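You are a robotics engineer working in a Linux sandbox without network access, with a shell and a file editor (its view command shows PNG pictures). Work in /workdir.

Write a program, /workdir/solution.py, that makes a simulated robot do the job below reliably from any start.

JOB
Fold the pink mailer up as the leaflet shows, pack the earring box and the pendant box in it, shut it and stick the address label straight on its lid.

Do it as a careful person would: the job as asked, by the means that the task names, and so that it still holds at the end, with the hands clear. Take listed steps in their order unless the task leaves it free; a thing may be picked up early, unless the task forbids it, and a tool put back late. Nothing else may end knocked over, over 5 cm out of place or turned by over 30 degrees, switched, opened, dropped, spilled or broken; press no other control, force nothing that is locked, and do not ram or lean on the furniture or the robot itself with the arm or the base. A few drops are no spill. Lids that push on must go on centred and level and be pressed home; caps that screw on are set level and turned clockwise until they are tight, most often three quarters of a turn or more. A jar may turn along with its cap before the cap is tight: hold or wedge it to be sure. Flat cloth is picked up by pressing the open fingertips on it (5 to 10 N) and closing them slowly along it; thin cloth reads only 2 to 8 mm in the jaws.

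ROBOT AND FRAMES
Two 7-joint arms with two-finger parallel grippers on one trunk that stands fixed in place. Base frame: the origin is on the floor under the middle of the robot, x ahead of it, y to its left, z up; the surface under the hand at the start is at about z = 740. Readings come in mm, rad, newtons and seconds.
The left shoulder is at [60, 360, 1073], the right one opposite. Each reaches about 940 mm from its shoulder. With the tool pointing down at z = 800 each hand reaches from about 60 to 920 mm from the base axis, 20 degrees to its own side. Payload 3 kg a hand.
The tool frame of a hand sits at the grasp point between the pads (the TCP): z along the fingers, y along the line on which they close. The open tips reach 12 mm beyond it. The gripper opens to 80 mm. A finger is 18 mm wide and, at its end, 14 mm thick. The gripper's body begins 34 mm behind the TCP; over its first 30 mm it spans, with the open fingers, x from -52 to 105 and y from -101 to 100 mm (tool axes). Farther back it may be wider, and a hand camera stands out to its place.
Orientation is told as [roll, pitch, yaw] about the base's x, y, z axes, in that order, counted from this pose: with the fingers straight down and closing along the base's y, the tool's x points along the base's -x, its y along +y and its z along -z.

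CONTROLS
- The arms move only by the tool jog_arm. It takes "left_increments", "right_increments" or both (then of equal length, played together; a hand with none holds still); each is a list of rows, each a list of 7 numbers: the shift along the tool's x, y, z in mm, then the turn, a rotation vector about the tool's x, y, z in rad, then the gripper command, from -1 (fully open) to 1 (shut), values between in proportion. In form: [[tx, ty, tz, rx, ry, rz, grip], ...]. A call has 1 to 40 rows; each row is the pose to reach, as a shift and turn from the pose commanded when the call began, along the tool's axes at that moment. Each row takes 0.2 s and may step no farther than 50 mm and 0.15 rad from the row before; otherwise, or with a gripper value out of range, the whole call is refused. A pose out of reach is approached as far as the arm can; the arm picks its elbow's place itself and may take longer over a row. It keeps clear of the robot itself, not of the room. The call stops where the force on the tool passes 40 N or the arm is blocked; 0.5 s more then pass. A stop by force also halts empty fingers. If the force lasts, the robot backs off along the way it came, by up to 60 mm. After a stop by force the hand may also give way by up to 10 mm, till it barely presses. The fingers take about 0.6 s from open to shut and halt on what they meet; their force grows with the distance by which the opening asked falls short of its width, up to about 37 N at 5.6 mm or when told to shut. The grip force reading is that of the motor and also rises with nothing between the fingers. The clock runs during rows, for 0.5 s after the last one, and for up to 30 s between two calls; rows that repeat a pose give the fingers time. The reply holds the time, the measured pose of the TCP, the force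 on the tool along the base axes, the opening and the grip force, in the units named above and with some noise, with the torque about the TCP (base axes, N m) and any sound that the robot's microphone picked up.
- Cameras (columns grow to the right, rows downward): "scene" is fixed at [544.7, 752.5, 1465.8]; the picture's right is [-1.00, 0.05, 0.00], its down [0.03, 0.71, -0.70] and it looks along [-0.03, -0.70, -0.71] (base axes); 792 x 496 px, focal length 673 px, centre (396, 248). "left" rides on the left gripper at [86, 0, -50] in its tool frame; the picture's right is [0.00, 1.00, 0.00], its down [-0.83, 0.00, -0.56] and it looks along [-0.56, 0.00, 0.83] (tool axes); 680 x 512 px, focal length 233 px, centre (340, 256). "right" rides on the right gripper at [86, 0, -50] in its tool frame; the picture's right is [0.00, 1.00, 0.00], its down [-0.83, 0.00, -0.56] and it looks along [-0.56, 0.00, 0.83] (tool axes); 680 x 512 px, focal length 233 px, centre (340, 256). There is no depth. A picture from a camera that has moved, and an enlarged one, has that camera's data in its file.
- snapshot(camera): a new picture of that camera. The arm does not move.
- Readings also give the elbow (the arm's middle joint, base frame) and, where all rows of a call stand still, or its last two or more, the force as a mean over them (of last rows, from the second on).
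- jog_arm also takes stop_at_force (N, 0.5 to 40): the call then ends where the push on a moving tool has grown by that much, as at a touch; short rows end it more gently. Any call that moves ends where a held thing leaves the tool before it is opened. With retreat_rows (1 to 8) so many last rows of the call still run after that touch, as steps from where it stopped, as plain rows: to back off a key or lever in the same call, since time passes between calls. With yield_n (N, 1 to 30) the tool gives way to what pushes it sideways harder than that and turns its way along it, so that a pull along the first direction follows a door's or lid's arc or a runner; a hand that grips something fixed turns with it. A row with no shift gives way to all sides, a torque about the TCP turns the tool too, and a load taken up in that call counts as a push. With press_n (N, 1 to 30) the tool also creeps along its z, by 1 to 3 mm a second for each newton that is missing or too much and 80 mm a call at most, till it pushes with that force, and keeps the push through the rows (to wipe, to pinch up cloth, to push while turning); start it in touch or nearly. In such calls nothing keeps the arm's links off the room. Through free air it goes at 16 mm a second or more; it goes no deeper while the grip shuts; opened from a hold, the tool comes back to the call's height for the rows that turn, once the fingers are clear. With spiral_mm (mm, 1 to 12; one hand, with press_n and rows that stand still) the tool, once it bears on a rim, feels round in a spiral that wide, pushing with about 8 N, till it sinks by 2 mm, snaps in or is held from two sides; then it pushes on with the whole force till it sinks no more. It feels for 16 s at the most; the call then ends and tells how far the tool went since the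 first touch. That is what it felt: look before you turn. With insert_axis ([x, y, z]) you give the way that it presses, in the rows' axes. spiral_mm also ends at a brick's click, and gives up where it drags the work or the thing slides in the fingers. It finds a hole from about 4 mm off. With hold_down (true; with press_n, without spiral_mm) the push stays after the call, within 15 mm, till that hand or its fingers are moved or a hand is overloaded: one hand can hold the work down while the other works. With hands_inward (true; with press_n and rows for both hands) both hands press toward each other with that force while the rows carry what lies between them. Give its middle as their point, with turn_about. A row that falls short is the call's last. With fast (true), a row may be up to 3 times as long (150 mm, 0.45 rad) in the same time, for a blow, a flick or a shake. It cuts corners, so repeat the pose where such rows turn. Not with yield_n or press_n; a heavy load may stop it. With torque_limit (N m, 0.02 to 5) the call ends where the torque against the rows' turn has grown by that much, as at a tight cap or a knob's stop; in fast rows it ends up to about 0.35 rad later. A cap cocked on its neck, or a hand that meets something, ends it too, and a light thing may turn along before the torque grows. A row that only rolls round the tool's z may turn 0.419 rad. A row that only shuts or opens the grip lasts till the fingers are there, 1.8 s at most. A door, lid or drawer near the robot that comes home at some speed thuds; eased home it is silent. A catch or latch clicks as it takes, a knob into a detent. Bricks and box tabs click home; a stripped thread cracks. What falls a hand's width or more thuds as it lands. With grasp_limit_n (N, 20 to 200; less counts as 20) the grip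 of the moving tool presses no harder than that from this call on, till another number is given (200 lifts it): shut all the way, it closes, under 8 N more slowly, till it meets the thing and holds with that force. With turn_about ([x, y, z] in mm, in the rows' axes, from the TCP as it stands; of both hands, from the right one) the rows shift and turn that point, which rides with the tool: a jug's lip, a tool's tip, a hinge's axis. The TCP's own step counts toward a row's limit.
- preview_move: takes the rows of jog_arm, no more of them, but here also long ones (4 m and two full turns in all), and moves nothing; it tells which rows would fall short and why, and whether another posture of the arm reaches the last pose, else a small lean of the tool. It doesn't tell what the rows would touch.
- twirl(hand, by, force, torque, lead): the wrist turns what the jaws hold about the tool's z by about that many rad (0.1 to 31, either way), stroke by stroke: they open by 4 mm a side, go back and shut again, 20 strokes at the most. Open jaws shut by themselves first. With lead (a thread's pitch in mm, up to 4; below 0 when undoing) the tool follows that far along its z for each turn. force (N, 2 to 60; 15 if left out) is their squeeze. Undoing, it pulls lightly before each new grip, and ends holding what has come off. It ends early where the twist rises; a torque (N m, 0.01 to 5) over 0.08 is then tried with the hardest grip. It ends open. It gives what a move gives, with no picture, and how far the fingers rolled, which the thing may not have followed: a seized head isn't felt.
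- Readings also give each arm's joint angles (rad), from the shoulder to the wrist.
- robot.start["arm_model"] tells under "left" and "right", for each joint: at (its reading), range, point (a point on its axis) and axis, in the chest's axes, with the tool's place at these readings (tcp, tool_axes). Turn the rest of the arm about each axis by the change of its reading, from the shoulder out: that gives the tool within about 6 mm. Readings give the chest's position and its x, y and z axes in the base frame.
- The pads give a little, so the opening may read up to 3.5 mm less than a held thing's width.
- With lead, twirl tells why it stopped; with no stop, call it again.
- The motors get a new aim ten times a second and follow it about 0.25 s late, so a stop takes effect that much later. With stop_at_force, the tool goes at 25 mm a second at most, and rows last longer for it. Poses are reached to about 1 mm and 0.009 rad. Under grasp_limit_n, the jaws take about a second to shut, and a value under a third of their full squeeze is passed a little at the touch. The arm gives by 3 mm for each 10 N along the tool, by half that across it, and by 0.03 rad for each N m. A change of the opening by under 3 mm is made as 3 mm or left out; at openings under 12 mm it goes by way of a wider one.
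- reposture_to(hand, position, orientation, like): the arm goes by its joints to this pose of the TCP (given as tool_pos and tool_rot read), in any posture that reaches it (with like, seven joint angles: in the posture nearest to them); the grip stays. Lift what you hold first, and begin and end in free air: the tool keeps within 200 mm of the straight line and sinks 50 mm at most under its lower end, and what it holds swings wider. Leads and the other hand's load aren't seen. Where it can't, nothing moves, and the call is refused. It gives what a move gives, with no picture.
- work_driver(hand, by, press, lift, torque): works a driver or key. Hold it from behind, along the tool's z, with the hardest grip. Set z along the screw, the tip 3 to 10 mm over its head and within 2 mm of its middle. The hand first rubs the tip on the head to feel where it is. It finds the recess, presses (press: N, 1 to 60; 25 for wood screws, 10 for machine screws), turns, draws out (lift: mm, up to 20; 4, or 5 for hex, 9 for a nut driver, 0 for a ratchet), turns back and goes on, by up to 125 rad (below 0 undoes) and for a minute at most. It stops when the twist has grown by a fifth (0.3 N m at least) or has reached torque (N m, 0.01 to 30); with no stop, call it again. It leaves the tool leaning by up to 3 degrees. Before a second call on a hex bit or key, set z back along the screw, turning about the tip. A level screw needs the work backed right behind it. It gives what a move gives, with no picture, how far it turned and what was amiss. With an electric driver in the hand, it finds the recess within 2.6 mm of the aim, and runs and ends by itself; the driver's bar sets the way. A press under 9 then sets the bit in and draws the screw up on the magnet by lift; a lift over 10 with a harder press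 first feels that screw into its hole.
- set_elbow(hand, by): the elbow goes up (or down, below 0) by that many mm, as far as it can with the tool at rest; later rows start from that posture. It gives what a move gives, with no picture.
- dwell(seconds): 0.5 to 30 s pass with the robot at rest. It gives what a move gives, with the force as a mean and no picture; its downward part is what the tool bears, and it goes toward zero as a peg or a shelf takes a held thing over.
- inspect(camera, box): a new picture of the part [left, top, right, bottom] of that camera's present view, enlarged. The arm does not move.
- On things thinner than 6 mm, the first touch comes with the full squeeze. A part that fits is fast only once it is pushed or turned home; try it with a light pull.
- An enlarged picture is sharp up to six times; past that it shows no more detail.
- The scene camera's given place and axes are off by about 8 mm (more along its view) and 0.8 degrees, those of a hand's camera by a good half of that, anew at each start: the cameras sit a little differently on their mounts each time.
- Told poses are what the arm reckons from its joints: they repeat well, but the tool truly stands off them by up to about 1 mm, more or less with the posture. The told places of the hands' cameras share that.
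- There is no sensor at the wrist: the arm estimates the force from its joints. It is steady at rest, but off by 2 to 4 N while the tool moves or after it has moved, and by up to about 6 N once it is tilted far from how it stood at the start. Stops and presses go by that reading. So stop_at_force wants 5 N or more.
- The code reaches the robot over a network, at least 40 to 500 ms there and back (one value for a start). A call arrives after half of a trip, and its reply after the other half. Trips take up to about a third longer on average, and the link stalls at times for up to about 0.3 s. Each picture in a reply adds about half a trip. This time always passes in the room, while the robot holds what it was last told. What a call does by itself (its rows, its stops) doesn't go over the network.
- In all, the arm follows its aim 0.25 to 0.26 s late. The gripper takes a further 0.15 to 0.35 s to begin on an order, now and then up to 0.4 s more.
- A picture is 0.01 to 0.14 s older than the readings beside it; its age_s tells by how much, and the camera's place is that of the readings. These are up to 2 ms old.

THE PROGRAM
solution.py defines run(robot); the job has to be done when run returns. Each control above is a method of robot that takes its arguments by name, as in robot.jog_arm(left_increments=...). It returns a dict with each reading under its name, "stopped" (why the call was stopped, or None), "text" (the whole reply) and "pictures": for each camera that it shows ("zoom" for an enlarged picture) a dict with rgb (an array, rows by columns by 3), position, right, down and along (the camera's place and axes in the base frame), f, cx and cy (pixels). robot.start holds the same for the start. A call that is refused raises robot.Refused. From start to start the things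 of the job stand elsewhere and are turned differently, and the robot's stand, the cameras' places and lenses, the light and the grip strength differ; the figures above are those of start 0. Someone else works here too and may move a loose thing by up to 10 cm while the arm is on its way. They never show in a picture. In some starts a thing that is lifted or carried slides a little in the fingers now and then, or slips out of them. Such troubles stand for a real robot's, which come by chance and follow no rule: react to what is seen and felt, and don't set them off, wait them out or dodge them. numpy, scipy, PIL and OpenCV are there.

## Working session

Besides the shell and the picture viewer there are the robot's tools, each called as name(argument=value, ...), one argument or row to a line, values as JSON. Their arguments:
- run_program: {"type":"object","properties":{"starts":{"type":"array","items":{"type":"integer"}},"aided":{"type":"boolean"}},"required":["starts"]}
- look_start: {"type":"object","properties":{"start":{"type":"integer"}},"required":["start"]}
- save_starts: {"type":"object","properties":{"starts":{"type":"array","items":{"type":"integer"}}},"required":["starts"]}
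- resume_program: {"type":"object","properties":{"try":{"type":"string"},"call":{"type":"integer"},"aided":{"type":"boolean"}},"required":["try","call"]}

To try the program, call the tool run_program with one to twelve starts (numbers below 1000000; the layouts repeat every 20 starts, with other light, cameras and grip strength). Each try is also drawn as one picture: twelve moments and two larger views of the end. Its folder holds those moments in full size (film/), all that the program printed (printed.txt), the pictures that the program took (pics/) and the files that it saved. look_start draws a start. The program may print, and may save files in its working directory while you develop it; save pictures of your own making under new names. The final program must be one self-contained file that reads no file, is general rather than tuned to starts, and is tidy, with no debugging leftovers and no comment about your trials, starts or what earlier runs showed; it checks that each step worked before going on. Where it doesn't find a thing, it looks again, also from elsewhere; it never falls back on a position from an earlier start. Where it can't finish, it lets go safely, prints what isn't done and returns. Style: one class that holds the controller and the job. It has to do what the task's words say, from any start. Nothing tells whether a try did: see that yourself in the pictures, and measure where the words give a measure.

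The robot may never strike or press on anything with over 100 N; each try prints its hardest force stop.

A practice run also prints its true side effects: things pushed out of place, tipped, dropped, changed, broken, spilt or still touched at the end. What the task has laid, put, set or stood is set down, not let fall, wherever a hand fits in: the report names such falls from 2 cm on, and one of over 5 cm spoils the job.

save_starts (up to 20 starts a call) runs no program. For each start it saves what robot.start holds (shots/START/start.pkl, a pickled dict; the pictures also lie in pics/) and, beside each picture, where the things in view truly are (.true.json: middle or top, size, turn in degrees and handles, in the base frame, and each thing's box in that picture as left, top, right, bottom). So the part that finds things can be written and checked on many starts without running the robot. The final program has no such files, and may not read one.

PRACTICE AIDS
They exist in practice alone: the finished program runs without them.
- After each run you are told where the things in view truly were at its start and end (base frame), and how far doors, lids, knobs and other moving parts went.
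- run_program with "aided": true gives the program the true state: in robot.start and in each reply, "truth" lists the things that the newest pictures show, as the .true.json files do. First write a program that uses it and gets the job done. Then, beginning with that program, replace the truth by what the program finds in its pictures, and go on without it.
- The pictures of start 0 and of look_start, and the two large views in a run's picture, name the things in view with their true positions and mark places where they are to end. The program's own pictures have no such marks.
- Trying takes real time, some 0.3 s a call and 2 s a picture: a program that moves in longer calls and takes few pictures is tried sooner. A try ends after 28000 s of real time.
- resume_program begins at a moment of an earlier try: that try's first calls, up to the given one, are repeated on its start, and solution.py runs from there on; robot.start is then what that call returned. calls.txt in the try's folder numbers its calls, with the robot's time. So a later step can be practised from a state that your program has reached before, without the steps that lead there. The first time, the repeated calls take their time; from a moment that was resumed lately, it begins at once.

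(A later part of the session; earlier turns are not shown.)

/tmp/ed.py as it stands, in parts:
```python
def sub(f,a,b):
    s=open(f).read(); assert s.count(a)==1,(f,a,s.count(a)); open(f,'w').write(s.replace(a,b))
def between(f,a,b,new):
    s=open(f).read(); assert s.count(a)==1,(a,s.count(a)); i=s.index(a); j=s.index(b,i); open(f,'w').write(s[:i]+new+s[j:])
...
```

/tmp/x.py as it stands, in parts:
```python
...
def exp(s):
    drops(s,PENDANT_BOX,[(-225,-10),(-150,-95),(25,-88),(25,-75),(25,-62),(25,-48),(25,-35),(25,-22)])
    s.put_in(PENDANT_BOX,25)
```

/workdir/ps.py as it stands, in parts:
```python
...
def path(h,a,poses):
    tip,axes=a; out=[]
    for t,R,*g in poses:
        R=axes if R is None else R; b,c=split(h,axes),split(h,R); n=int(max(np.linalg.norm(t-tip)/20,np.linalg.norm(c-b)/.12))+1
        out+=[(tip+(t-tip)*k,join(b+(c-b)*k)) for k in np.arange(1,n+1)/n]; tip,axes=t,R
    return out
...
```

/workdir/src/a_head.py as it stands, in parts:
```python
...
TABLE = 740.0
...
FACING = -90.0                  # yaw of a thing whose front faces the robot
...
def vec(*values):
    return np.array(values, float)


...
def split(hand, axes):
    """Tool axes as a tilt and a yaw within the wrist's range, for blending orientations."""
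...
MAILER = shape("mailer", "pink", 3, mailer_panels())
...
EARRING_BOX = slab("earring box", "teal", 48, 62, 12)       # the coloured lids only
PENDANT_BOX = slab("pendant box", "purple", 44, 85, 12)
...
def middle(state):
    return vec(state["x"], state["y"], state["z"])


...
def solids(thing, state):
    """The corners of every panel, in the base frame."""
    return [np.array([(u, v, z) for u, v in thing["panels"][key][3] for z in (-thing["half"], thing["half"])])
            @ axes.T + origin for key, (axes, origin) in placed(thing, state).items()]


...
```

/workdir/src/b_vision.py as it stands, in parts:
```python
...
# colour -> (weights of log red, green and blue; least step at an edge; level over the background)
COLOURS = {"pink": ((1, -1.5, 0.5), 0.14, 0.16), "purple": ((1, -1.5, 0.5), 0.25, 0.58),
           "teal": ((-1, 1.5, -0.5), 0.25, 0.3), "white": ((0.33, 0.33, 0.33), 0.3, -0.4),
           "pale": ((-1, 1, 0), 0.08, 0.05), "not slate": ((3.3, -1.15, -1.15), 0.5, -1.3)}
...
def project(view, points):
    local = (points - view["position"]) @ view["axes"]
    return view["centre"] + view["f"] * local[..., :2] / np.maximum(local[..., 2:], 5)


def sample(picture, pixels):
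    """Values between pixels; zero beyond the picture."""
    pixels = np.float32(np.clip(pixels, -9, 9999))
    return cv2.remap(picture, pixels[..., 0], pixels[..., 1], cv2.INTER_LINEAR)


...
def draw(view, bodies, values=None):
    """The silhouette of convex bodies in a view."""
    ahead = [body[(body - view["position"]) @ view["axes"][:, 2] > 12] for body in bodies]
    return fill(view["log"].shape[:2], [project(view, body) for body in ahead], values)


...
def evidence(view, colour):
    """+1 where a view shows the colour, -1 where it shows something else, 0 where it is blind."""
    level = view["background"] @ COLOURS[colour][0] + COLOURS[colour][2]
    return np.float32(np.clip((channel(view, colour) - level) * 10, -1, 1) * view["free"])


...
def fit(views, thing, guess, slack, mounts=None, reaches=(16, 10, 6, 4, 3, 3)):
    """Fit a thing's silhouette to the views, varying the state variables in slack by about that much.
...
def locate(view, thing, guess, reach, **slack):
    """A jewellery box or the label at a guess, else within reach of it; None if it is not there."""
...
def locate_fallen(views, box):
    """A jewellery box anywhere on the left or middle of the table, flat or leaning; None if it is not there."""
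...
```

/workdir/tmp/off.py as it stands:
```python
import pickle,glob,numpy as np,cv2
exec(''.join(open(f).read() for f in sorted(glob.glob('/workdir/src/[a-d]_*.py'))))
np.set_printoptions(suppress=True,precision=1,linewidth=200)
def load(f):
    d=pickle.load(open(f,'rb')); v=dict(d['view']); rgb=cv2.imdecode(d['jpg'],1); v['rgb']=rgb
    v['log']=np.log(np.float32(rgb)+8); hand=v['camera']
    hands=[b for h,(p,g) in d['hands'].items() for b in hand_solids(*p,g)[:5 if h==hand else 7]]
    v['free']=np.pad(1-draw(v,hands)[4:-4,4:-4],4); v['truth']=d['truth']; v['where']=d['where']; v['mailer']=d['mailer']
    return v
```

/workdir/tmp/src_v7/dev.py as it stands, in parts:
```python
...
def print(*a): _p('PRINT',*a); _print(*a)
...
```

View /workdir/tmp/p.png

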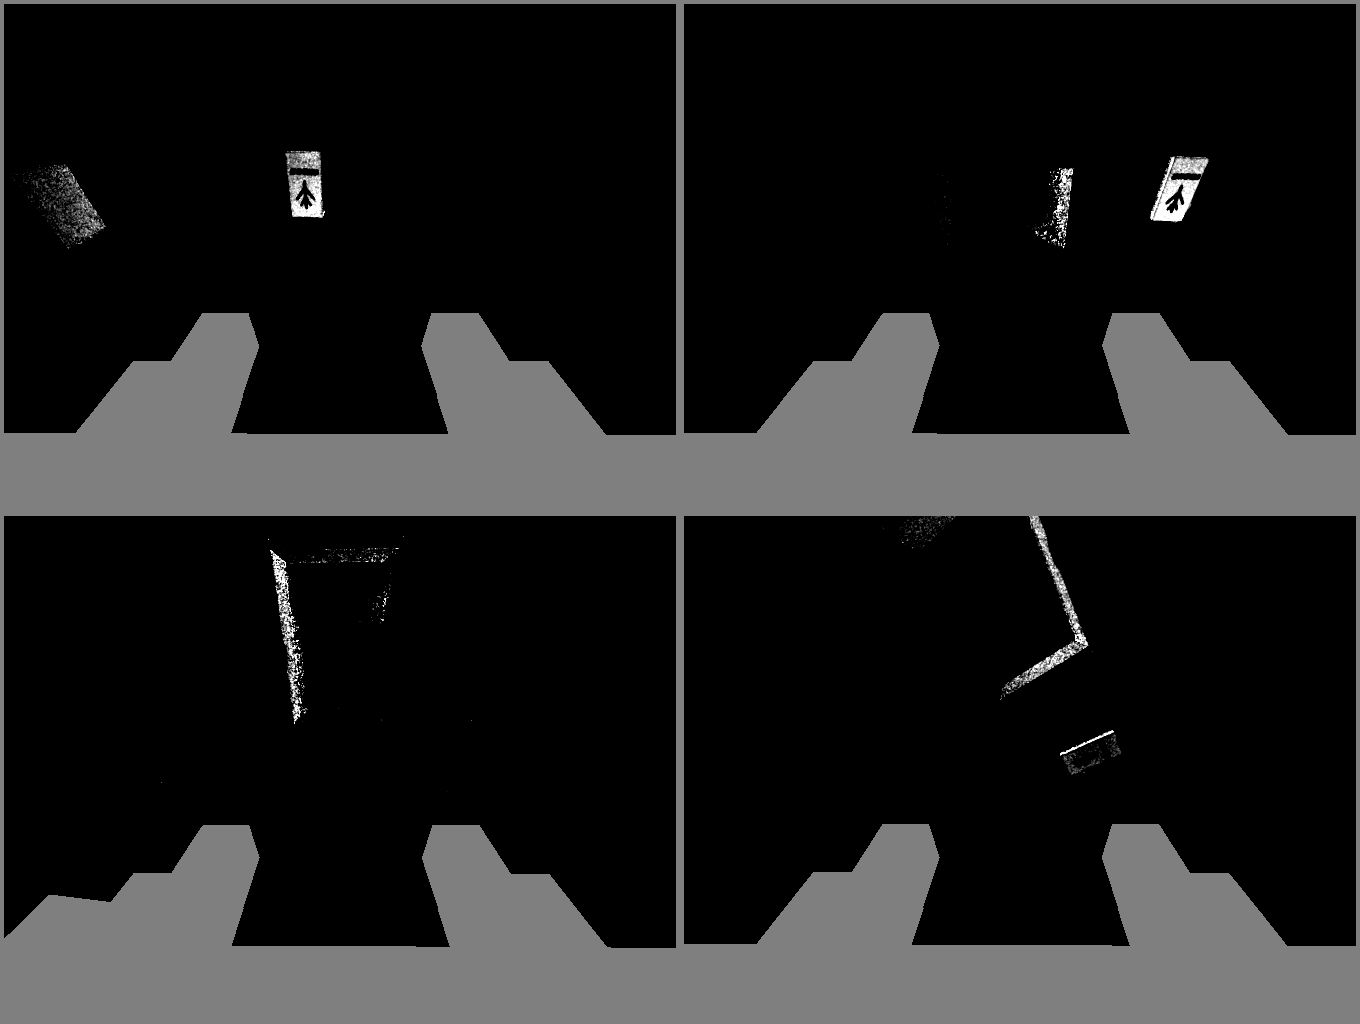

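```bash
cd /workdir && cat > /tmp/t2.py <<'EOF'
exec(open('/workdir/tmp/off.py').read())
import os
np.set_printoptions(precision=2)
for d in sorted(glob.glob('/workdir/runs/096_start*'))+['/workdir/runs/106_start2012']:
    out={}
    for f in sorted(glob.glob(d+'/view*.pkl')):
        dd=pickle.load(open(f,'rb'))
        if not any(k in dd['where'] for k in('pack','pick','put_in','find_fallen','close_in')) or dd['view']['camera']!='left': continue
        v=load(f); bg=v['background']
        for box in (PENDANT_BOX,EARRING_BOX):
            t=v['truth'].get(box['name'])
            if not t or t['tilt']>5: continue
            st=dict(zip('xyz',t['centre']),yaw=t['yaw']); st['z']+=3
            m=cv2.erode(draw(v,solids(box,st)),np.ones((5,5)))*v['free']>0.5
            if m.sum()>200: out.setdefault(box['name'],[]).append(np.median(v['log'][m],0)-bg)
        if 'put_in' in v['where']:
            m=cv2.erode(draw(v,solids(MAILER,v['mailer'])),np.ones((5,5)))*v['free']>0.5
            out.setdefault('pink',[]).append(cv2.blur(v['log'],(5,5))[m][::20]-bg)
    print(os.path.basename(d),'bg',bg-bg[1])
    for k,a in out.items():
        a=np.vstack(a); q=(5,50,95) if k!='pink' else (5,50,85)
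        print('  ',k,len(a),'R-G',np.percentile(a[:,0]-a[:,1],q),'B-G',np.percentile(a[:,2]-a[:,1],q),'G',np.percentile(a[:,1],q))
EOF
python3 /tmp/t2.py
```

```text
096_start2010 bg [ 0.25  0.   -0.13]
   pendant box 16 R-G [-0.24  0.37  0.39] B-G [0.1  0.57 0.69] G [-1.91 -1.24 -0.78]
   earring box 14 R-G [-0.99 -0.87 -0.77] B-G [-0.    0.04  0.08] G [-1.15 -0.54 -0.11]
   pink 13064 R-G [-0.62  0.22  0.4 ] B-G [-0.03  0.11  0.19] G [-2.27 -1.04 -0.61]
096_start2011 bg [ 0.28  0.   -0.17]
   pendant box 12 R-G [-0.19  0.36  0.41] B-G [0.16 0.56 0.66] G [-1.78 -1.32 -0.79]
   earring box 11 R-G [-0.93 -0.87 -0.75] B-G [0.02 0.04 0.08] G [-1.15 -0.48 -0.33]
   pink 16311 R-G [-0.61  0.22  0.38] B-G [-0.02  0.12  0.19] G [-2.14 -0.92 -0.57]
096_start2012 bg [ 0.24  0.   -0.2 ]
   pendant box 14 R-G [-0.28  0.37  0.47] B-G [0.03 0.62 0.74] G [-2.01 -1.15 -0.77]
   earring box 11 R-G [-1.05 -0.93 -0.85] B-G [0.04 0.07 0.09] G [-1.25 -0.59 -0.45]
   pink 13947 R-G [-0.65  0.25  0.44] B-G [0.01 0.17 0.26] G [-2.36 -1.13 -0.72]
096_start2013 bg [ 0.3   0.   -0.16]
   pendant box 13 R-G [-0.34  0.32  0.41] B-G [0.01 0.54 0.67] G [-1.72 -1.15 -0.72]
   earring box 11 R-G [-1.13 -1.   -0.92] B-G [-0.05  0.    0.02] G [-0.96 -0.24 -0.11]
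   pink 16189 R-G [-0.68  0.18  0.36] B-G [-0.07  0.08  0.16] G [-2.09 -0.89 -0.64]
096_start2014 bg [ 0.27  0.   -0.21]
   pendant box 13 R-G [-0.2   0.41  0.51] B-G [0.12 0.68 0.74] G [-2.   -1.28 -0.68]
   earring box 11 R-G [-0.99 -0.88 -0.83] B-G [0.05 0.08 0.1 ] G [-1.25 -0.62 -0.46]
   pink 15164 R-G [-0.64  0.25  0.42] B-G [0.02 0.16 0.23] G [-2.21 -0.98 -0.6 ]
096_start2015 bg [ 0.21  0.   -0.11]
   pendant box 13 R-G [-0.39  0.35  0.43] B-G [0.03 0.53 0.66] G [-1.66 -1.14 -0.68]
   earring box 11 R-G [-1.02 -0.92 -0.87] B-G [-0.03 -0.    0.02] G [-0.94 -0.28 -0.22]
   pink 16628 R-G [-0.64  0.22  0.39] B-G [-0.06  0.09  0.18] G [-2.07 -0.89 -0.62]
096_start2016 bg [ 0.23  0.   -0.17]
   pendant box 12 R-G [-0.2   0.35  0.42] B-G [0.19 0.6  0.69] G [-1.82 -1.15 -0.86]
   earring box 11 R-G [-0.99 -0.93 -0.85] B-G [0.03 0.04 0.07] G [-1.1  -0.38 -0.23]
   pink 13788 R-G [-0.68  0.21  0.41] B-G [-0.01  0.13  0.22] G [-2.25 -0.99 -0.63]
096_start2017 bg [ 0.26  0.   -0.19]
   pendant box 15 R-G [-0.28  0.4   0.44] B-G [0.11 0.57 0.72] G [-1.9  -1.36 -0.72]
   earring box 13 R-G [-0.97 -0.85 -0.8 ] B-G [0.02 0.07 0.09] G [-1.23 -0.59 -0.32]
   pink 13590 R-G [-0.57  0.24  0.44] B-G [-0.02  0.13  0.22] G [-2.31 -1.06 -0.65]
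096_start2018 bg [ 0.21  0.   -0.16]
   pendant box 13 R-G [-0.27  0.36  0.48] B-G [0.08 0.59 0.72] G [-2.04 -1.15 -0.71]
   earring box 11 R-G [-1.02 -0.91 -0.82] B-G [0.   0.06 0.09] G [-1.31 -0.59 -0.43]
   pink 14305 R-G [-0.61  0.24  0.44] B-G [-0.03  0.13  0.24] G [-2.36 -1.14 -0.65]
096_start2019 bg [ 0.24  0.   -0.17]
   pendant box 12 R-G [-0.27  0.37  0.43] B-G [0.11 0.57 0.68] G [-1.88 -1.22 -0.75]
   earring box 11 R-G [-0.98 -0.91 -0.82] B-G [-0.    0.06  0.08] G [-1.17 -0.55 -0.29]
   pink 16158 R-G [-0.59  0.22  0.41] B-G [-0.04  0.12  0.2 ] G [-2.22 -1.03 -0.59]
106_start2012 bg [ 0.24  0.   -0.2 ]
   pendant box 6 R-G [0.24 0.38 0.46] B-G [0.52 0.68 0.74] G [-1.5  -1.04 -0.87]
   earring box 6 R-G [-0.96 -0.92 -0.83] B-G [0.07 0.08 0.14] G [-0.56 -0.46 -0.06]
```

```bash
cd /workdir && cat > /tmp/t3.py <<'EOF'
exec(open('/workdir/tmp/off.py').read())
import os
V=[]
for d in sorted(glob.glob('/workdir/runs/096_start*')):
    for f in sorted(glob.glob(d+'/view*.pkl')):
        dd=pickle.load(open(f,'rb'))
        if 'find:' not in dd['where'] and not any(k in dd['where'] for k in('close_in','put_in','pack')): continue
        if dd['view']['camera']!='left' or 'pendant box' not in dd['truth']: continue
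        V.append((f,load(f)))
print(len(V))
rng=np.random.default_rng(0)
for col in (((1,-1.5,0.5),0.25,0.58),((0.3,-1.3,1),0.25,0.46)):
    COLOURS['purple']=col; res={}
    rng=np.random.default_rng(0)
    for f,v in V:
        t=v['truth']['pendant box']
        if t['tilt']>3: continue
        st=dict(zip('xyz',t['centre']),yaw=t['yaw']); st['z']+=3
        p=project(v,middle(st))
        if not(60<p[0]<620 and 40<p[1]<330): continue
        g=dict(st,x=st['x']+rng.uniform(-40,40),y=st['y']+rng.uniform(-40,40),yaw=-90)
        r=locate(v,PENDANT_BOX,g,130)
        key=v['where'].split(':')[0]+('/in' if t['centre'][2]<757 else '/held' if t['centre'][2]>780 else '')
        res.setdefault(key,[]).append((99,99,99) if r is None else (r['x']-st['x'],r['y']-st['y'],(r['yaw']-st['yaw']+90)%180-90))
    print(col)
    for k,a in res.items():
        a=np.abs(a); print('  ',k,len(a),'bad',(a.max(1)>4).sum(),'med',np.median(a,0),'max good',a[a.max(1)<=4].max(0) if (a.max(1)<=4).any() else '')
vs=[load(f'/workdir/runs/106_start2012/view{n:04d}.pkl') for n in (387,391,394,397)]
print(locate_fallen(vs,PENDANT_BOX))
EOF
python3 /tmp/t3.py
```

```text
146
((1, -1.5, 0.5), 0.25, 0.58)
   close_in 35 bad 0 med [0.7 0.5 0.3] max good [2.9 1.3 0.9]
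   seen_inside/in 20 bad 11 med [5.1 0.6 0.4] max good [1.  2.  1.5]
   close_in/in 1 bad 0 med [0.5 0.9 0.4] max good [0.5 0.9 0.4]
   put_in/in 30 bad 30 med [24.7 21.  89.8] max good 
((0.3, -1.3, 1), 0.25, 0.46)
   close_in 35 bad 0 med [0.9 0.5 0.2] max good [3.1 1.4 1. ]
   seen_inside/in 20 bad 8 med [1.  0.7 0.6] max good [1.1 1.9 1.5]
   close_in/in 1 bad 0 med [0.1 1.  0.5] max good [0.1 1.  0.5]
   put_in/in 30 bad 26 med [18.8  0.7  1.8] max good [1.9 2.9 2.3]
{'x': np.float64(509.44537380004823), 'y': np.float64(256.47449623049204), 'z': np.float64(753.3775708739595), 'yaw': np.float64(-90.99197903925273), 'base': np.float64(-0.9022454159084035), 'roll': np.float64(-5.895193101937605)}
```

```bash
cd /workdir && cat /tmp/ed.py && python3 - <<'EOF'
exec(open('/tmp/ed.py').read())
sub(B,'"purple": ((1, -1.5, 0.5), 0.25, 0.58)','"purple": ((0.3, -1.3, 1), 0.25, 0.46)')
EOF
./mk2 x 96_2012 13
```

```text
def sub(f,a,b):
    s=open(f).read(); assert s.count(a)==1,(f,a,s.count(a)); open(f,'w').write(s.replace(a,b))
def between(f,a,b,new):
    s=open(f).read(); assert s.count(a)==1,(a,s.count(a)); i=s.index(a); j=s.index(b,i); open(f,'w').write(s[:i]+new+s[j:])
A,B,C,D='src/a_head.py','src/b_vision.py','src/c_poses.py','src/d_job.py'
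resume 096_start2012 call 363
```

resume_program(
  try="096_start2012",
  call=363,
  aided=true,
)

```text
start 2012: the program ran to its end; ended at 796 s after 63 calls; force stops 0; side effects: order pendant is still touched; order pendant was dropped, not set down; pendant box was let fall 8 cm into its place; picture: runs/107_start2012/film.png
truly, at the start (base frame, mm): pink mailer middle [473.0, -28.0, 741.0], turned -69.0 degrees; earring box middle [534.0, 352.0, 760.0], turned -114.0 degrees; pink mailer inside top [477.0, -26.0, 743.0], turned -69.0 degrees; pendant box middle [635.0, 307.0, 760.0], turned -114.0 degrees; address label middle [558.0, -312.0, 815.0], turned -65.0 degrees; label feeder middle [597.0, -294.0, 777.0], turned -65.0 degrees; pink mailer left inner wall middle [408.0, 141.0, 741.0], turned to 0.0 degrees (shut 90.0, open 0.0); pink mailer left back ear middle [513.0, 99.0, 741.0], turned to 0.0 degrees (shut 90.0, open 0.0); pink mailer left wall top middle [420.0, 110.0, 741.0], turned to 0.0 degrees (shut 90.0, open 0.0); pink mailer left lid wing middle [595.0, 121.0, 741.0], turned to 0.0 degrees (shut 90.0, open 0.0); pink mailer right inner wall middle [538.0, -197.0, 741.0], turned to 0.0 degrees (shut 90.0, open 0.0); pink mailer left outer wall middle [432.0, 79.0, 741.0], turned to -0.0 degrees (shut 90.0, open 0.0); pink mailer right wall top middle [526.0, -166.0, 741.0], turned to 0.0 degrees (shut 90.0, open 0.0); order board middle [589.0, 328.0, 745.0], turned -114.0 degrees; pink mailer right back ear middle [588.0, -94.0, 741.0], turned to 0.0 degrees (shut 90.0, open 0.0); pink mailer right outer wall middle [514.0, -134.0, 741.0], turned to -0.0 degrees (shut 90.0, open 0.0)
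truly, at the end (base frame, mm): pink mailer middle [520.0, 31.0, 741.0], turned -90.0 degrees; earring box middle [534.0, 352.0, 760.0], turned -114.0 degrees; pink mailer inside top [524.0, 31.0, 743.0], turned -90.0 degrees; pendant box middle [438.0, 180.0, 749.0], turned -92.0 degrees; address label middle [558.0, -312.0, 815.0], turned -65.0 degrees; pink mailer left outer wall middle [519.0, 115.0, 772.0], turned to 89.5 degrees (shut 90.0, open 0.0); pink mailer left inner wall middle [519.0, 108.0, 772.0], turned to 88.7 degrees (shut 90.0, open 0.0); pink mailer left wall top middle [519.0, 112.0, 802.0], turned to 90.7 degrees (shut 90.0, open 0.0); pink mailer front wall middle [465.0, 31.0, 772.0], turned to 89.2 degrees (shut 90.0, open 0.0); pink mailer left lid wing middle [574.0, 126.0, 855.0], turned to 0.2 degrees (shut 90.0, open 0.0); pink mailer back wall middle [574.0, 32.0, 772.0], turned to 89.3 degrees (shut 90.0, open 0.0); order board middle [589.0, 328.0, 745.0], turned -114.0 degrees; pink mailer lid middle [575.0, 32.0, 855.0], turned to 0.3 degrees (shut 90.0, open 0.0); pink mailer right inner wall middle [520.0, -45.0, 773.0], turned to 90.5 degrees (shut 90.0, open 0.0); pink mailer right wall top middle [520.0, -49.0, 803.0], turned to 88.8 degrees (shut 90.0, open 0.0); pink mailer right outer wall middle [520.0, -52.0, 772.0], turned to 89.5 degrees (shut 90.0, open 0.0)
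truly, parts that move: pink mailer left inner wall turns from 90 (shut) to 0 (open) degrees: 0 at the start, 0 to 88.7 on the way, 88.7 at the end; pink mailer left back ear turns from 90 (shut) to 0 (open) degrees: 0 at the start, 0 to 0 on the way, 0 at the end; pink mailer left wall top turns from 90 (shut) to 0 (open) degrees: 0 at the start, 0 to 90.7 on the way, 90.7 at the end; pink mailer left lid wing turns from 90 (shut) to 0 (open) degrees: 0 at the start, 0 to 0.2 on the way, 0.2 at the end; pink mailer right inner wall turns from 90 (shut) to 0 (open) degrees: 0 at the start, 0 to 90.5 on the way, 90.5 at the end; pink mailer left outer wall turns from 90 (shut) to 0 (open) degrees: -0 at the start, -0 to 89.5 on the way, 89.5 at the end; pink mailer right wall top turns from 90 (shut) to 0 (open) degrees: 0 at the start, 0 to 88.8 on the way, 88.8 at the end; pink mailer right back ear turns from 90 (shut) to 0 (open) degrees: 0 at the start, 0 to 0 on the way, 0 at the end
```

```bash
cd /workdir && ./lv 107_2012 'DROP|FALLEN|inside|Trace|Error|Trouble|STOP|F#|HEARD' 200
```

```text
 F#367 close_in:931,pick_off_board:1239,drops:1606,exp:1619 pendant box [636.2 306.3 -114.6 23. 0. ] err [1.2 -0.7 -0.6]
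 F#370 close_in:939,pick_off_board:1239,drops:1606,exp:1619 pendant box [635.2 306. -114.4 22.1 0. ] err [0.2 -1. -0.4]
 F#374 close_in:939,pick_off_board:1239,drops:1606,exp:1619 pendant box [635.4 306.3 -114.5 22. 0. ] err [0.4 -0.7 -0.5]
DROP -225 -10 379
 FALLEN#396 (array([-224.3, -10.9, 13.4]), array([-89.3, -1.1, -6.6])) true [-224.3 -10.9 9. ] -90.0 0 True
DROP -150 -95 403
 FALLEN#421 (array([-150.7, -121.4, 8.1]), array([-5.9, -88.8, -12.2])) true [-151.5 -94.1 9. ] -91.0 0 True
Traceback (most recent call last):
<run_path>.Trouble: the pendant box is not between the fingers
```

```bash
cd /workdir && cat > /tmp/t1.py <<'EOF'
import sys
exec(open('/workdir/tmp/off.py').read())
def groups(d):
    fs=[f for f in sorted(glob.glob(d+'/view*.pkl')) if 'find_fallen' in pickle.load(open(f,'rb'))['where']]
    return [fs[i:i+4] for i in range(0,len(fs)-3,4)]
def show(vs,box,st):
    ims=[]
    for v in vs:
        im=v['rgb'][...,::-1].copy(); e=evidence(v,box['colour']); im[e>0]=(0,255,255)
        if st:
            c=solids(box,st)[0]; p=np.int32(project(v,c))
            cv2.polylines(im,[p[0::2],p[1::2]],True,(0,0,255),1)
        ims.append(im)
    cv2.imwrite('/workdir/tmp/p.png',np.vstack([np.hstack(ims[:2]),np.hstack(ims[2:])]))
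if __name__=='__main__':
    d=glob.glob(f'/workdir/runs/{sys.argv[1]}_*')[0]; box=EARRING_BOX if len(sys.argv)>3 else PENDANT_BOX
    vs=[load(f) for f in groups(d)[int(sys.argv[2])]]
    st=locate_fallen(vs,box); print(st,[v['truth'].get(box['name']) for v in vs]); show(vs,box,st)
EOF
python3 /tmp/t1.py 107 1
```

```text
{'x': np.float64(398.698404199408), 'y': np.float64(181.1603302417922), 'z': np.float64(748.1289196757285), 'yaw': np.float64(-5.949823527436195), 'base': np.float64(-88.75711265963716), 'roll': np.float64(-12.241650318061266)} [{'name': 'pendant box', 'centre': [426.0, 182.0, 749.0], 'size': [44.0, 85.0, 18.0], 'yaw': -91.0, 'tilt': 0, 'foot_top_z': [740.0, 758.0]}, {'name': 'pendant box', 'centre': [426.0, 182.0, 749.0], 'size': [44.0, 85.0, 18.0], 'yaw': -91.0, 'tilt': 0, 'foot_top_z': [740.0, 758.0]}, {'name': 'pendant box', 'centre': [426.0, 182.0, 749.0], 'size': [44.0, 85.0, 18.0], 'yaw': -91.0, 'tilt': 0, 'foot_top_z': [740.0, 758.0]}, {'name': 'pendant box', 'centre': [426.0, 182.0, 749.0], 'size': [44.0, 85.0, 18.0], 'yaw': -91.0, 'tilt': 0, 'foot_top_z': [740.0, 758.0]}]Traceback (most recent call last):
  File "/tmp/t1.py", line 18, in <module>
    st=locate_fallen(vs,box); print(st,[v['truth'].get(box['name']) for v in vs]); show(vs,box,st)
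                                                                                   ~~~~^^^^^^^^^^^
  File "/tmp/t1.py", line 12, in show
    cv2.polylines(im,[p[0::2],p[1::2]],True,(0,0,255),1)
    ~~~~~~~~~~~~~^^^^^^^^^^^^^^^^^^^^^^^^^^^^^^^^^^^^^^^
cv2.error: OpenCV(4.12.0) /io/opencv/modules/imgproc/src/drawing.cpp:2458: error: (-215:Assertion failed) p.checkVector(2, CV_32S) >= 0 in function 'polylines'
```

View /workdir/tmp/p.png

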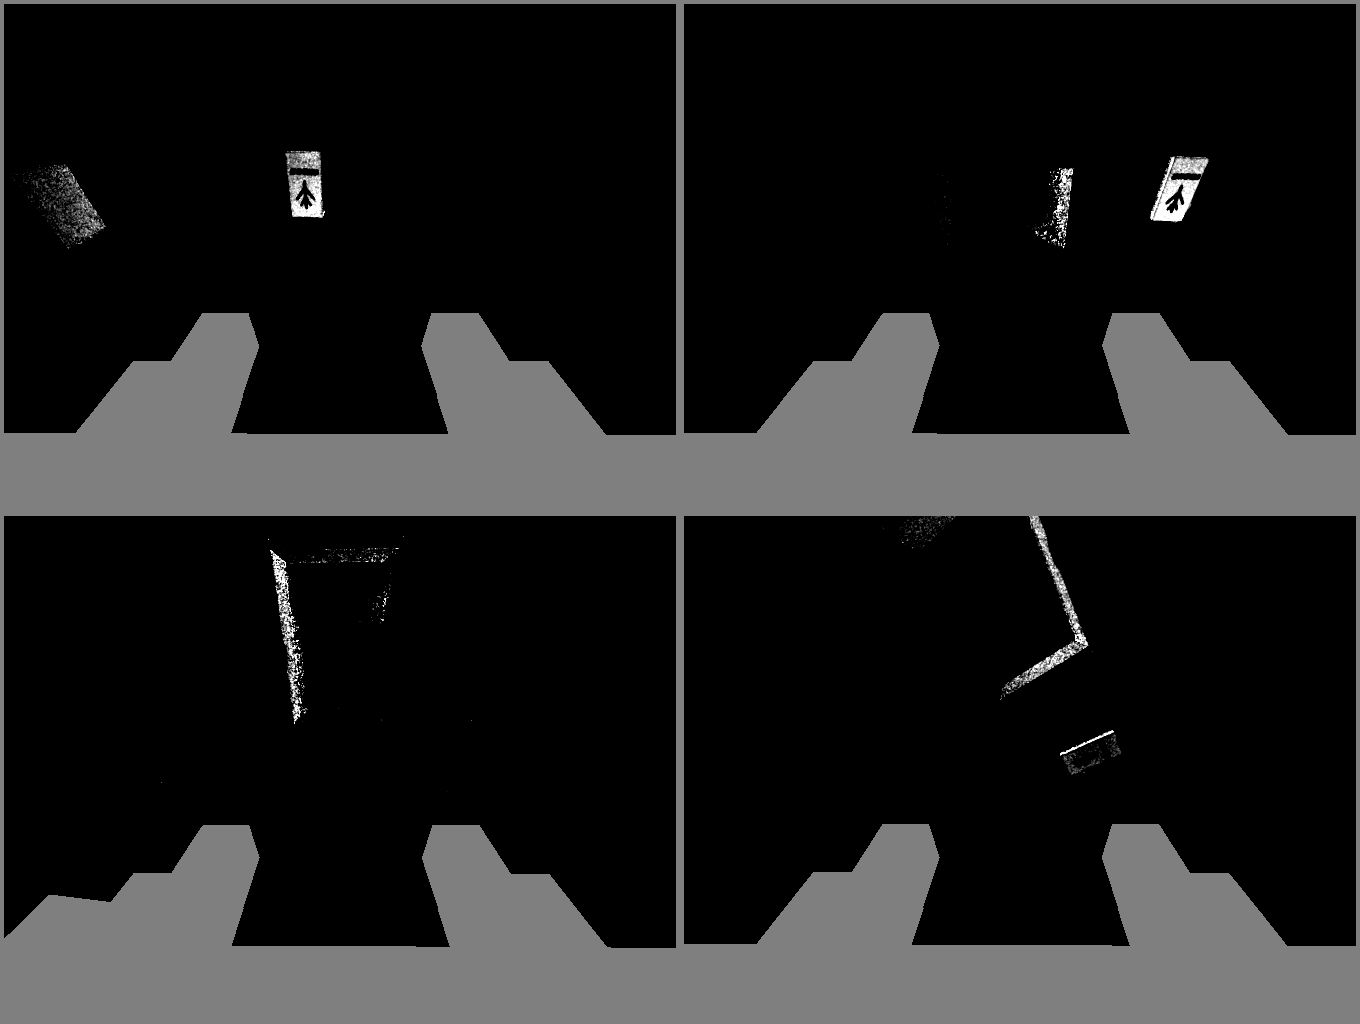

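```bash
cd /workdir && sed -i 's/\[p\[0::2\],p\[1::2\]\]/[p[0::2].copy(),p[1::2].copy()]/' /tmp/t1.py && python3 /tmp/t1.py 107 1 | cut -c1-100
```

```text
{'x': np.float64(398.698404199408), 'y': np.float64(181.1603302417922), 'z': np.float64(748.12891967
```

View /workdir/tmp/p.png

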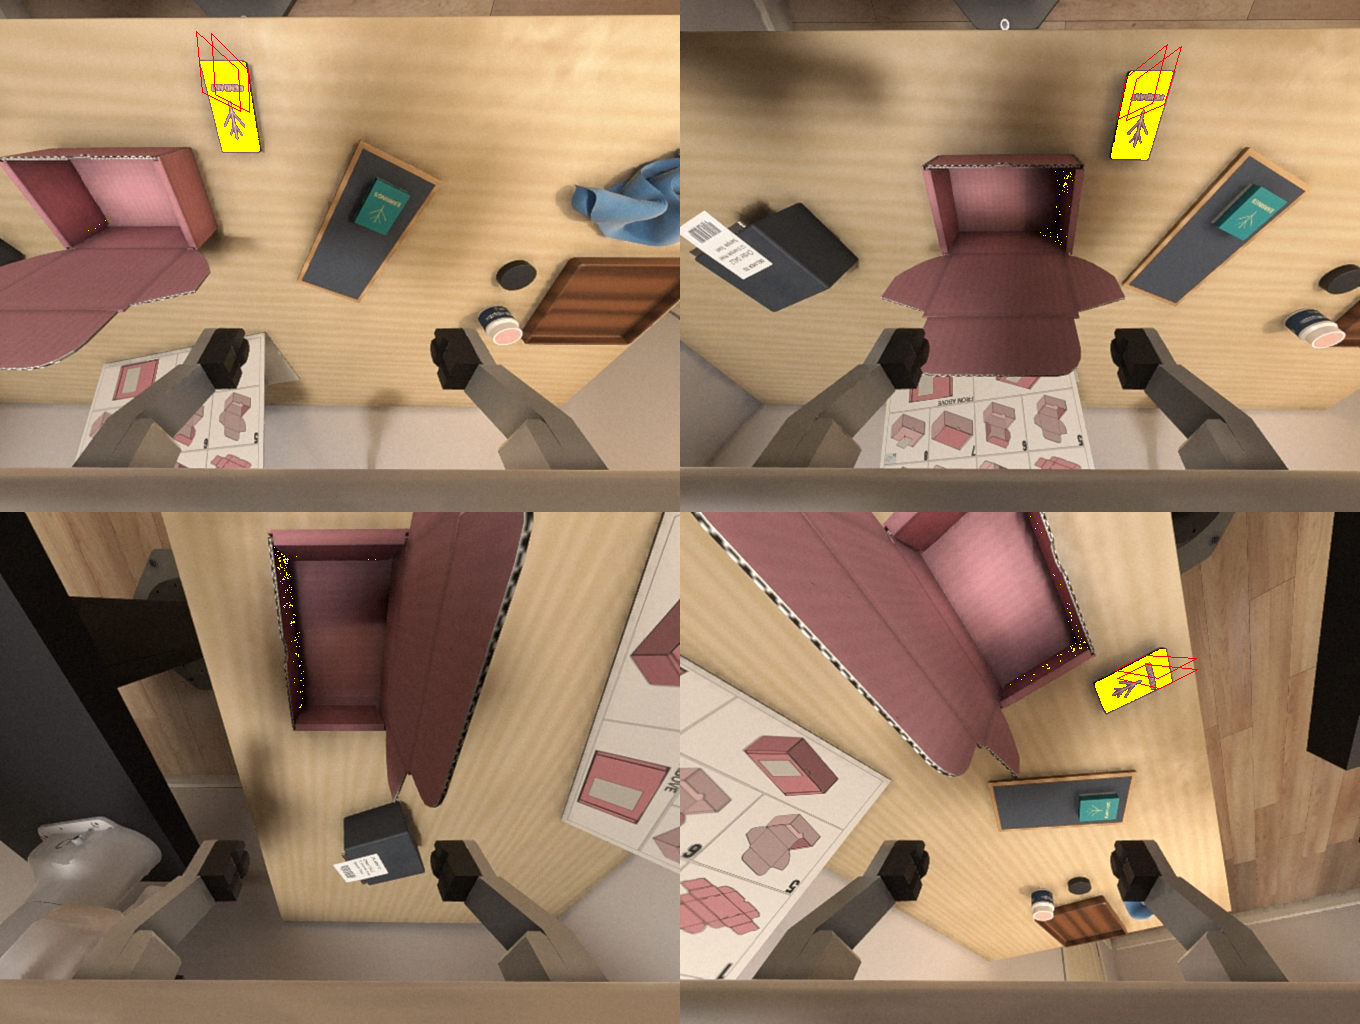

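```bash
cd /workdir && python3 - <<'EOF'
exec(open('/tmp/ed.py').read())
between(B,'def locate_fallen','def table_edge','''def locate_fallen(views, box):
    """A jewellery box anywhere on the left or middle of the table, flat or leaning; None if it is not there."""
    masks = [cv2.morphologyEx(cv2.medianBlur(np.float32(evidence(view, box["colour"]) > 0), 5), cv2.MORPH_CLOSE,
                              np.ones((9, 9))) for view in views]
    grid = np.mgrid[340:780:4, -200:520:4, TABLE + 12:TABLE + 70:6].reshape(3, 110, -1).T
    votes = np.array([sample(cv2.GaussianBlur(mask, (0, 0), 8), project(view, grid)).ravel()
                      for view, mask in zip(views, masks)])
    points, total = grid.reshape(-1, 3), np.sqrt(votes).sum(0)
    seen = [(view, mask) for view, mask, vote in zip(views, masks, votes[:, total.argmax()]) if vote > 0.2]
    if len(seen) < 2:
        return None

    def score(state):
        """Colour that is covered counts for more than colour that is missing, as walls may hide it."""
        return sum((draw(view, solids(box, state)) * (mask - 0.3)).sum() for view, mask in seen)
    peak = (total > 0.9 * total.max()) & (np.linalg.norm(points - points[total.argmax()], axis=1) < box["length"])
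    centre, fits = dict(zip("xyz", points[peak].mean(0))), []
    for pitch in range(-75, 76, 25):
        guess = max((dict(centre, yaw=FACING + yaw, base=pitch) for yaw in range(-90, 90, 15)), key=score)
        fits.append(fit([view for view, _ in seen], box, guess, dict(x=15, y=15, z=15, yaw=15, base=15, roll=15))[0])
    state = max(fits, key=score)
    return state if score(state) > 0 else None


''')
EOF
cat > /tmp/t4.py <<'EOF'
import sys,time
sys.argv=sys.argv+[]; __name__='x'
exec(open('/tmp/t1.py').read())
for r in sys.argv[1:]:
    r,*e=r.split(':'); d=glob.glob(f'/workdir/runs/{r}_*')[0]; box=EARRING_BOX if e else PENDANT_BOX
    for i,g in enumerate(groups(d)):
        vs=[load(f) for f in g]; t0=time.time(); st=locate_fallen(vs,box); t=next((v['truth'][box['name']] for v in vs if box['name'] in v['truth']),None)
        print(r,i,st and (middle(st)-t['centre'],vec(st['yaw'],st['base'],st.get('roll',0))),'true',t['centre'],t['yaw'],t['tilt'],'%.1fs'%(time.time()-t0))
EOF
python3 /tmp/t4.py 106 107; ./mk2 x 96_2012 13
```

```text
106 0 (array([0.4, 0.5, 4.4]), array([-91. ,  -0.9,  -5.9])) true [509.0, 256.0, 749.0] -92.0 0 0.3s
107 0 (array([-0. , -0. ,  4.4]), array([-89.2,  -1.2,  -6.6])) true [509.0, 255.0, 749.0] -90.0 0 0.3s
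107 1 (array([-1. , -0.2,  3.9]), array([-91.6,   1.1,  -9.8])) true [426.0, 182.0, 749.0] -91.0 0 0.3s
resume 096_start2012 call 363
```

resume_program(
  try="096_start2012",
  call=363,
  aided=true,
)

```text
start 2012: the program ran to its end; ended at 996 s after 181 calls; force stops 0; side effects: order pendant was dropped, not set down; pendant box was let fall 7 cm into its place; picture: runs/108_start2012/film.png
truly, at the start (base frame, mm): pink mailer middle [473.0, -28.0, 741.0], turned -69.0 degrees; earring box middle [534.0, 352.0, 760.0], turned -114.0 degrees; pink mailer inside top [477.0, -26.0, 743.0], turned -69.0 degrees; pendant box middle [635.0, 307.0, 760.0], turned -114.0 degrees; address label middle [558.0, -312.0, 815.0], turned -65.0 degrees; label feeder middle [597.0, -294.0, 777.0], turned -65.0 degrees; pink mailer left inner wall middle [408.0, 141.0, 741.0], turned to 0.0 degrees (shut 90.0, open 0.0); pink mailer left back ear middle [513.0, 99.0, 741.0], turned to 0.0 degrees (shut 90.0, open 0.0); pink mailer left wall top middle [420.0, 110.0, 741.0], turned to 0.0 degrees (shut 90.0, open 0.0); pink mailer left lid wing middle [595.0, 121.0, 741.0], turned to 0.0 degrees (shut 90.0, open 0.0); pink mailer right inner wall middle [538.0, -197.0, 741.0], turned to 0.0 degrees (shut 90.0, open 0.0); pink mailer left outer wall middle [432.0, 79.0, 741.0], turned to -0.0 degrees (shut 90.0, open 0.0); pink mailer right wall top middle [526.0, -166.0, 741.0], turned to 0.0 degrees (shut 90.0, open 0.0); order board middle [589.0, 328.0, 745.0], turned -114.0 degrees; pink mailer right back ear middle [588.0, -94.0, 741.0], turned to 0.0 degrees (shut 90.0, open 0.0); pink mailer right outer wall middle [514.0, -134.0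, 741.0], turned to -0.0 degrees (shut 90.0, open 0.0)
truly, at the end (base frame, mm): pink mailer middle [520.0, 31.0, 741.0], turned -90.0 degrees; earring box middle [534.0, 351.0, 760.0], turned -114.0 degrees; pink mailer inside top [524.0, 31.0, 743.0], turned -90.0 degrees; pendant box middle [393.0, -24.0, 749.0], turned -79.0 degrees; address label middle [558.0, -312.0, 815.0], turned -65.0 degrees; pink mailer tuck flap middle [576.0, 32.0, 934.0], turned to 0.0 degrees (shut 90.0, open 0.0); pink mailer left lid wing middle [574.0, 126.0, 855.0], turned to 0.2 degrees (shut 90.0, open 0.0); pink mailer lid middle [575.0, 32.0, 855.0], turned to 0.3 degrees (shut 90.0, open 0.0); pink mailer left wall top middle [519.0, 111.0, 802.0], turned to 90.7 degrees (shut 90.0, open 0.0); pink mailer left outer wall middle [519.0, 115.0, 772.0], turned to 89.5 degrees (shut 90.0, open 0.0); pink mailer left inner wall middle [519.0, 108.0, 772.0], turned to 88.7 degrees (shut 90.0, open 0.0); pink mailer right lid wing middle [576.0, -63.0, 855.0], turned to 0.3 degrees (shut 90.0, open 0.0); pink mailer back wall middle [574.0, 32.0, 772.0], turned to 89.3 degrees (shut 90.0, open 0.0); pink mailer front wall middle [466.0, 31.0, 772.0], turned to 89.4 degrees (shut 90.0, open 0.0); pink mailer right wall top middle [521.0, -49.0, 803.0], turned to 88.8 degrees (shut 90.0, open 0.0); pink mailer right outer wall middle [521.0, -52.0, 772.0], turned to 89.5 degrees (shut 90.0, open 0.0)
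truly, parts that move: pink mailer left inner wall turns from 90 (shut) to 0 (open) degrees: 0 at the start, 0 to 88.7 on the way, 88.7 at the end; pink mailer left back ear turns from 90 (shut) to 0 (open) degrees: 0 at the start, 0 to 0 on the way, 0 at the end; pink mailer left wall top turns from 90 (shut) to 0 (open) degrees: 0 at the start, 0 to 90.7 on the way, 90.7 at the end; pink mailer left lid wing turns from 90 (shut) to 0 (open) degrees: 0 at the start, 0 to 0.2 on the way, 0.2 at the end; pink mailer right inner wall turns from 90 (shut) to 0 (open) degrees: 0 at the start, 0 to 90.5 on the way, 90.5 at the end; pink mailer left outer wall turns from 90 (shut) to 0 (open) degrees: -0 at the start, -0 to 89.5 on the way, 89.5 at the end; pink mailer right wall top turns from 90 (shut) to 0 (open) degrees: 0 at the start, 0 to 88.8 on the way, 88.8 at the end; pink mailer right back ear turns from 90 (shut) to 0 (open) degrees: 0 at the start, 0 to 89.5 on the way, 89.5 at the end
```

```bash
cd /workdir && ./lv 108_2012 'DROP|FALLEN|inside|Trace|Error|Trouble|STOP|F#|HEARD' 200
```

```text
 F#366 close_in:934,pick_off_board:1242,drops:1609,exp:1622 pendant box [636.4 306.2 -114.6 23. 0. ] err [1.4 -0.8 -0.6]
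 F#369 close_in:942,pick_off_board:1242,drops:1609,exp:1622 pendant box [635.5 306.2 -114.4 22.2 0. ] err [0.5 -0.8 -0.4]
 F#372 close_in:942,pick_off_board:1242,drops:1609,exp:1622 pendant box [635.4 306.1 -114.5 21.9 0. ] err [0.4 -0.9 -0.5]
DROP -225 -10 378
 FALLEN#397 (array([-225. , -10.6, 13.4]), array([-88.1, -1.2, -6.3])) true [-225.3 -10.9 9. ] -89.0 0 True
DROP -150 -95 403
 FALLEN#422 (array([-148.3, -96.1, 12.5]), array([-92.9, -2.1, -10.1])) true [-148.5 -95.1 9. ] -94.0 0 True
DROP 25 -88 429
 FALLEN#449 (array([16.5, -95.3, 38.2]), array([-89. , 46.7, 0.7])) true [15.5 -92.4 37. ] -91.0 46 True
 FALLEN#473 (array([1.4, -113.8, 12. ]), array([-89.8, 0.1, 2.9])) true [0.5 -113.4 9. ] -90.0 0 True
DROP 25 -75 479
 FALLEN#496 (array([27. , -81.9, 42.1]), array([-87.5, 60. , -0.1])) true [25.6 -79.4 41. ] -89.0 60 True
 FALLEN#519 (array([1.9, -115.4, 12.2]), array([-89.7, -0.1, 3.4])) true [0.5 -114.4 9. ] -90.0 0 True
DROP 25 -62 525
 FALLEN#544 None true [54.5 -127.5 9. ] -79.0 180 True
Traceback (most recent call last):
<run_path>.Trouble: nf
```

```bash
cd /workdir && python3 /tmp/t1.py 108 6 | cut -c1-100
```

```text
None [{'name': 'pendant box', 'centre': [393.0, -24.0, 749.0], 'size': [44.0, 85.0, 18.0], 'yaw': -7
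```

View /workdir/tmp/p.png

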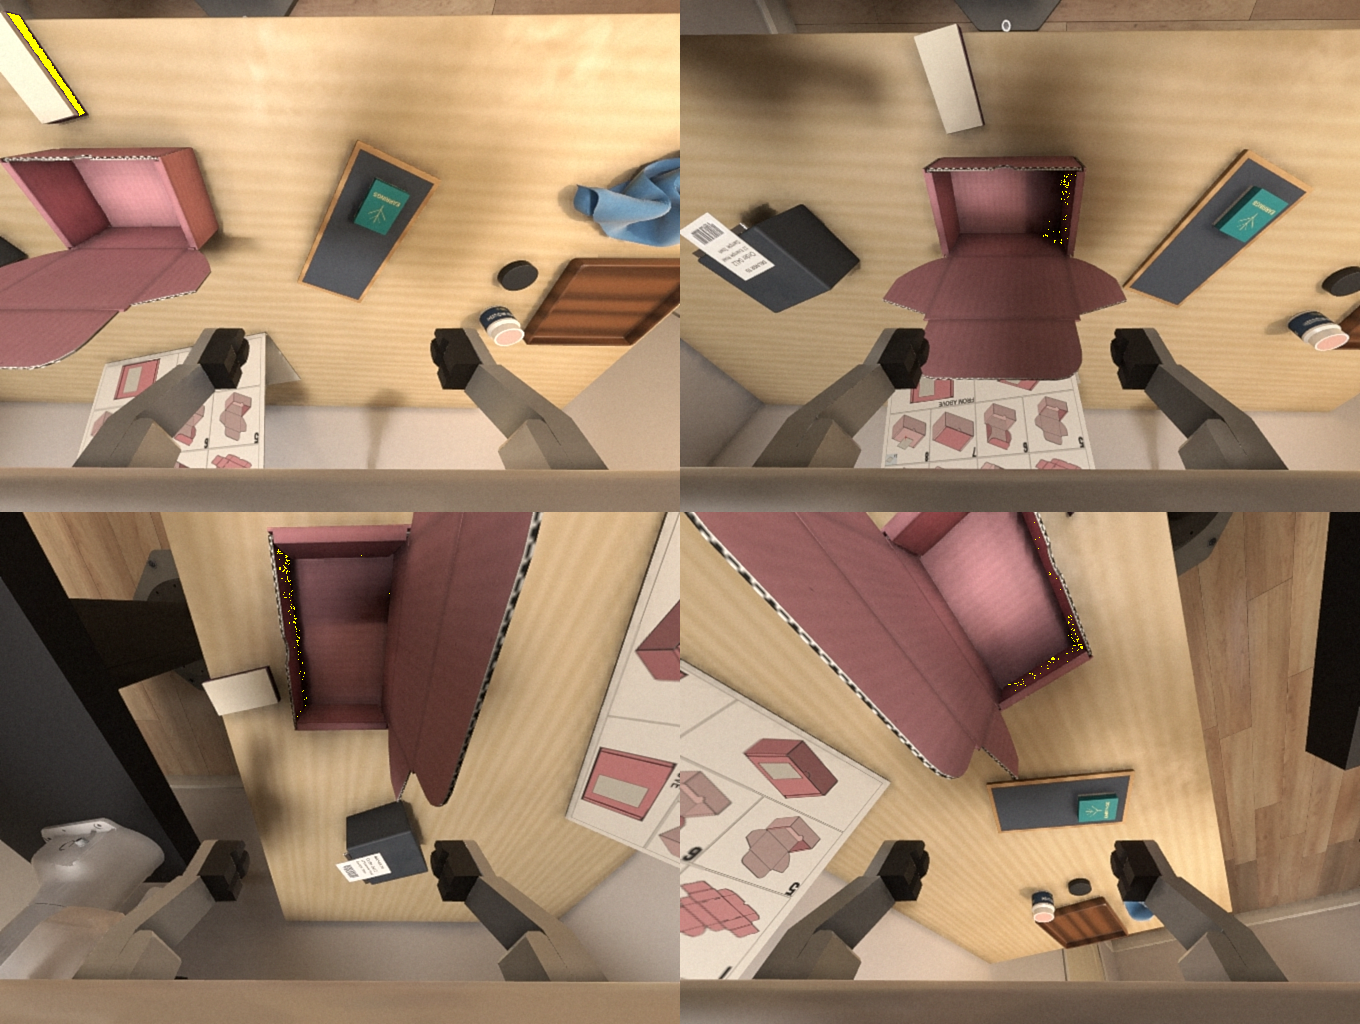

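```bash
cd /workdir && python3 - <<'EOF'
s=open('/tmp/x.py').read()
s=s.replace("[(-225,-10),(-150,-95),(25,-88),(25,-75),(25,-62),(25,-48),(25,-35),(25,-22)]","[(25,-35),(25,-22),(25,-42),(-20,-30),(25,-48),(25,-55)]")
open('/tmp/x.py','w').write(s)
EOF
./mk2 x 96_2012 13
```

```text
resume 096_start2012 call 363
```

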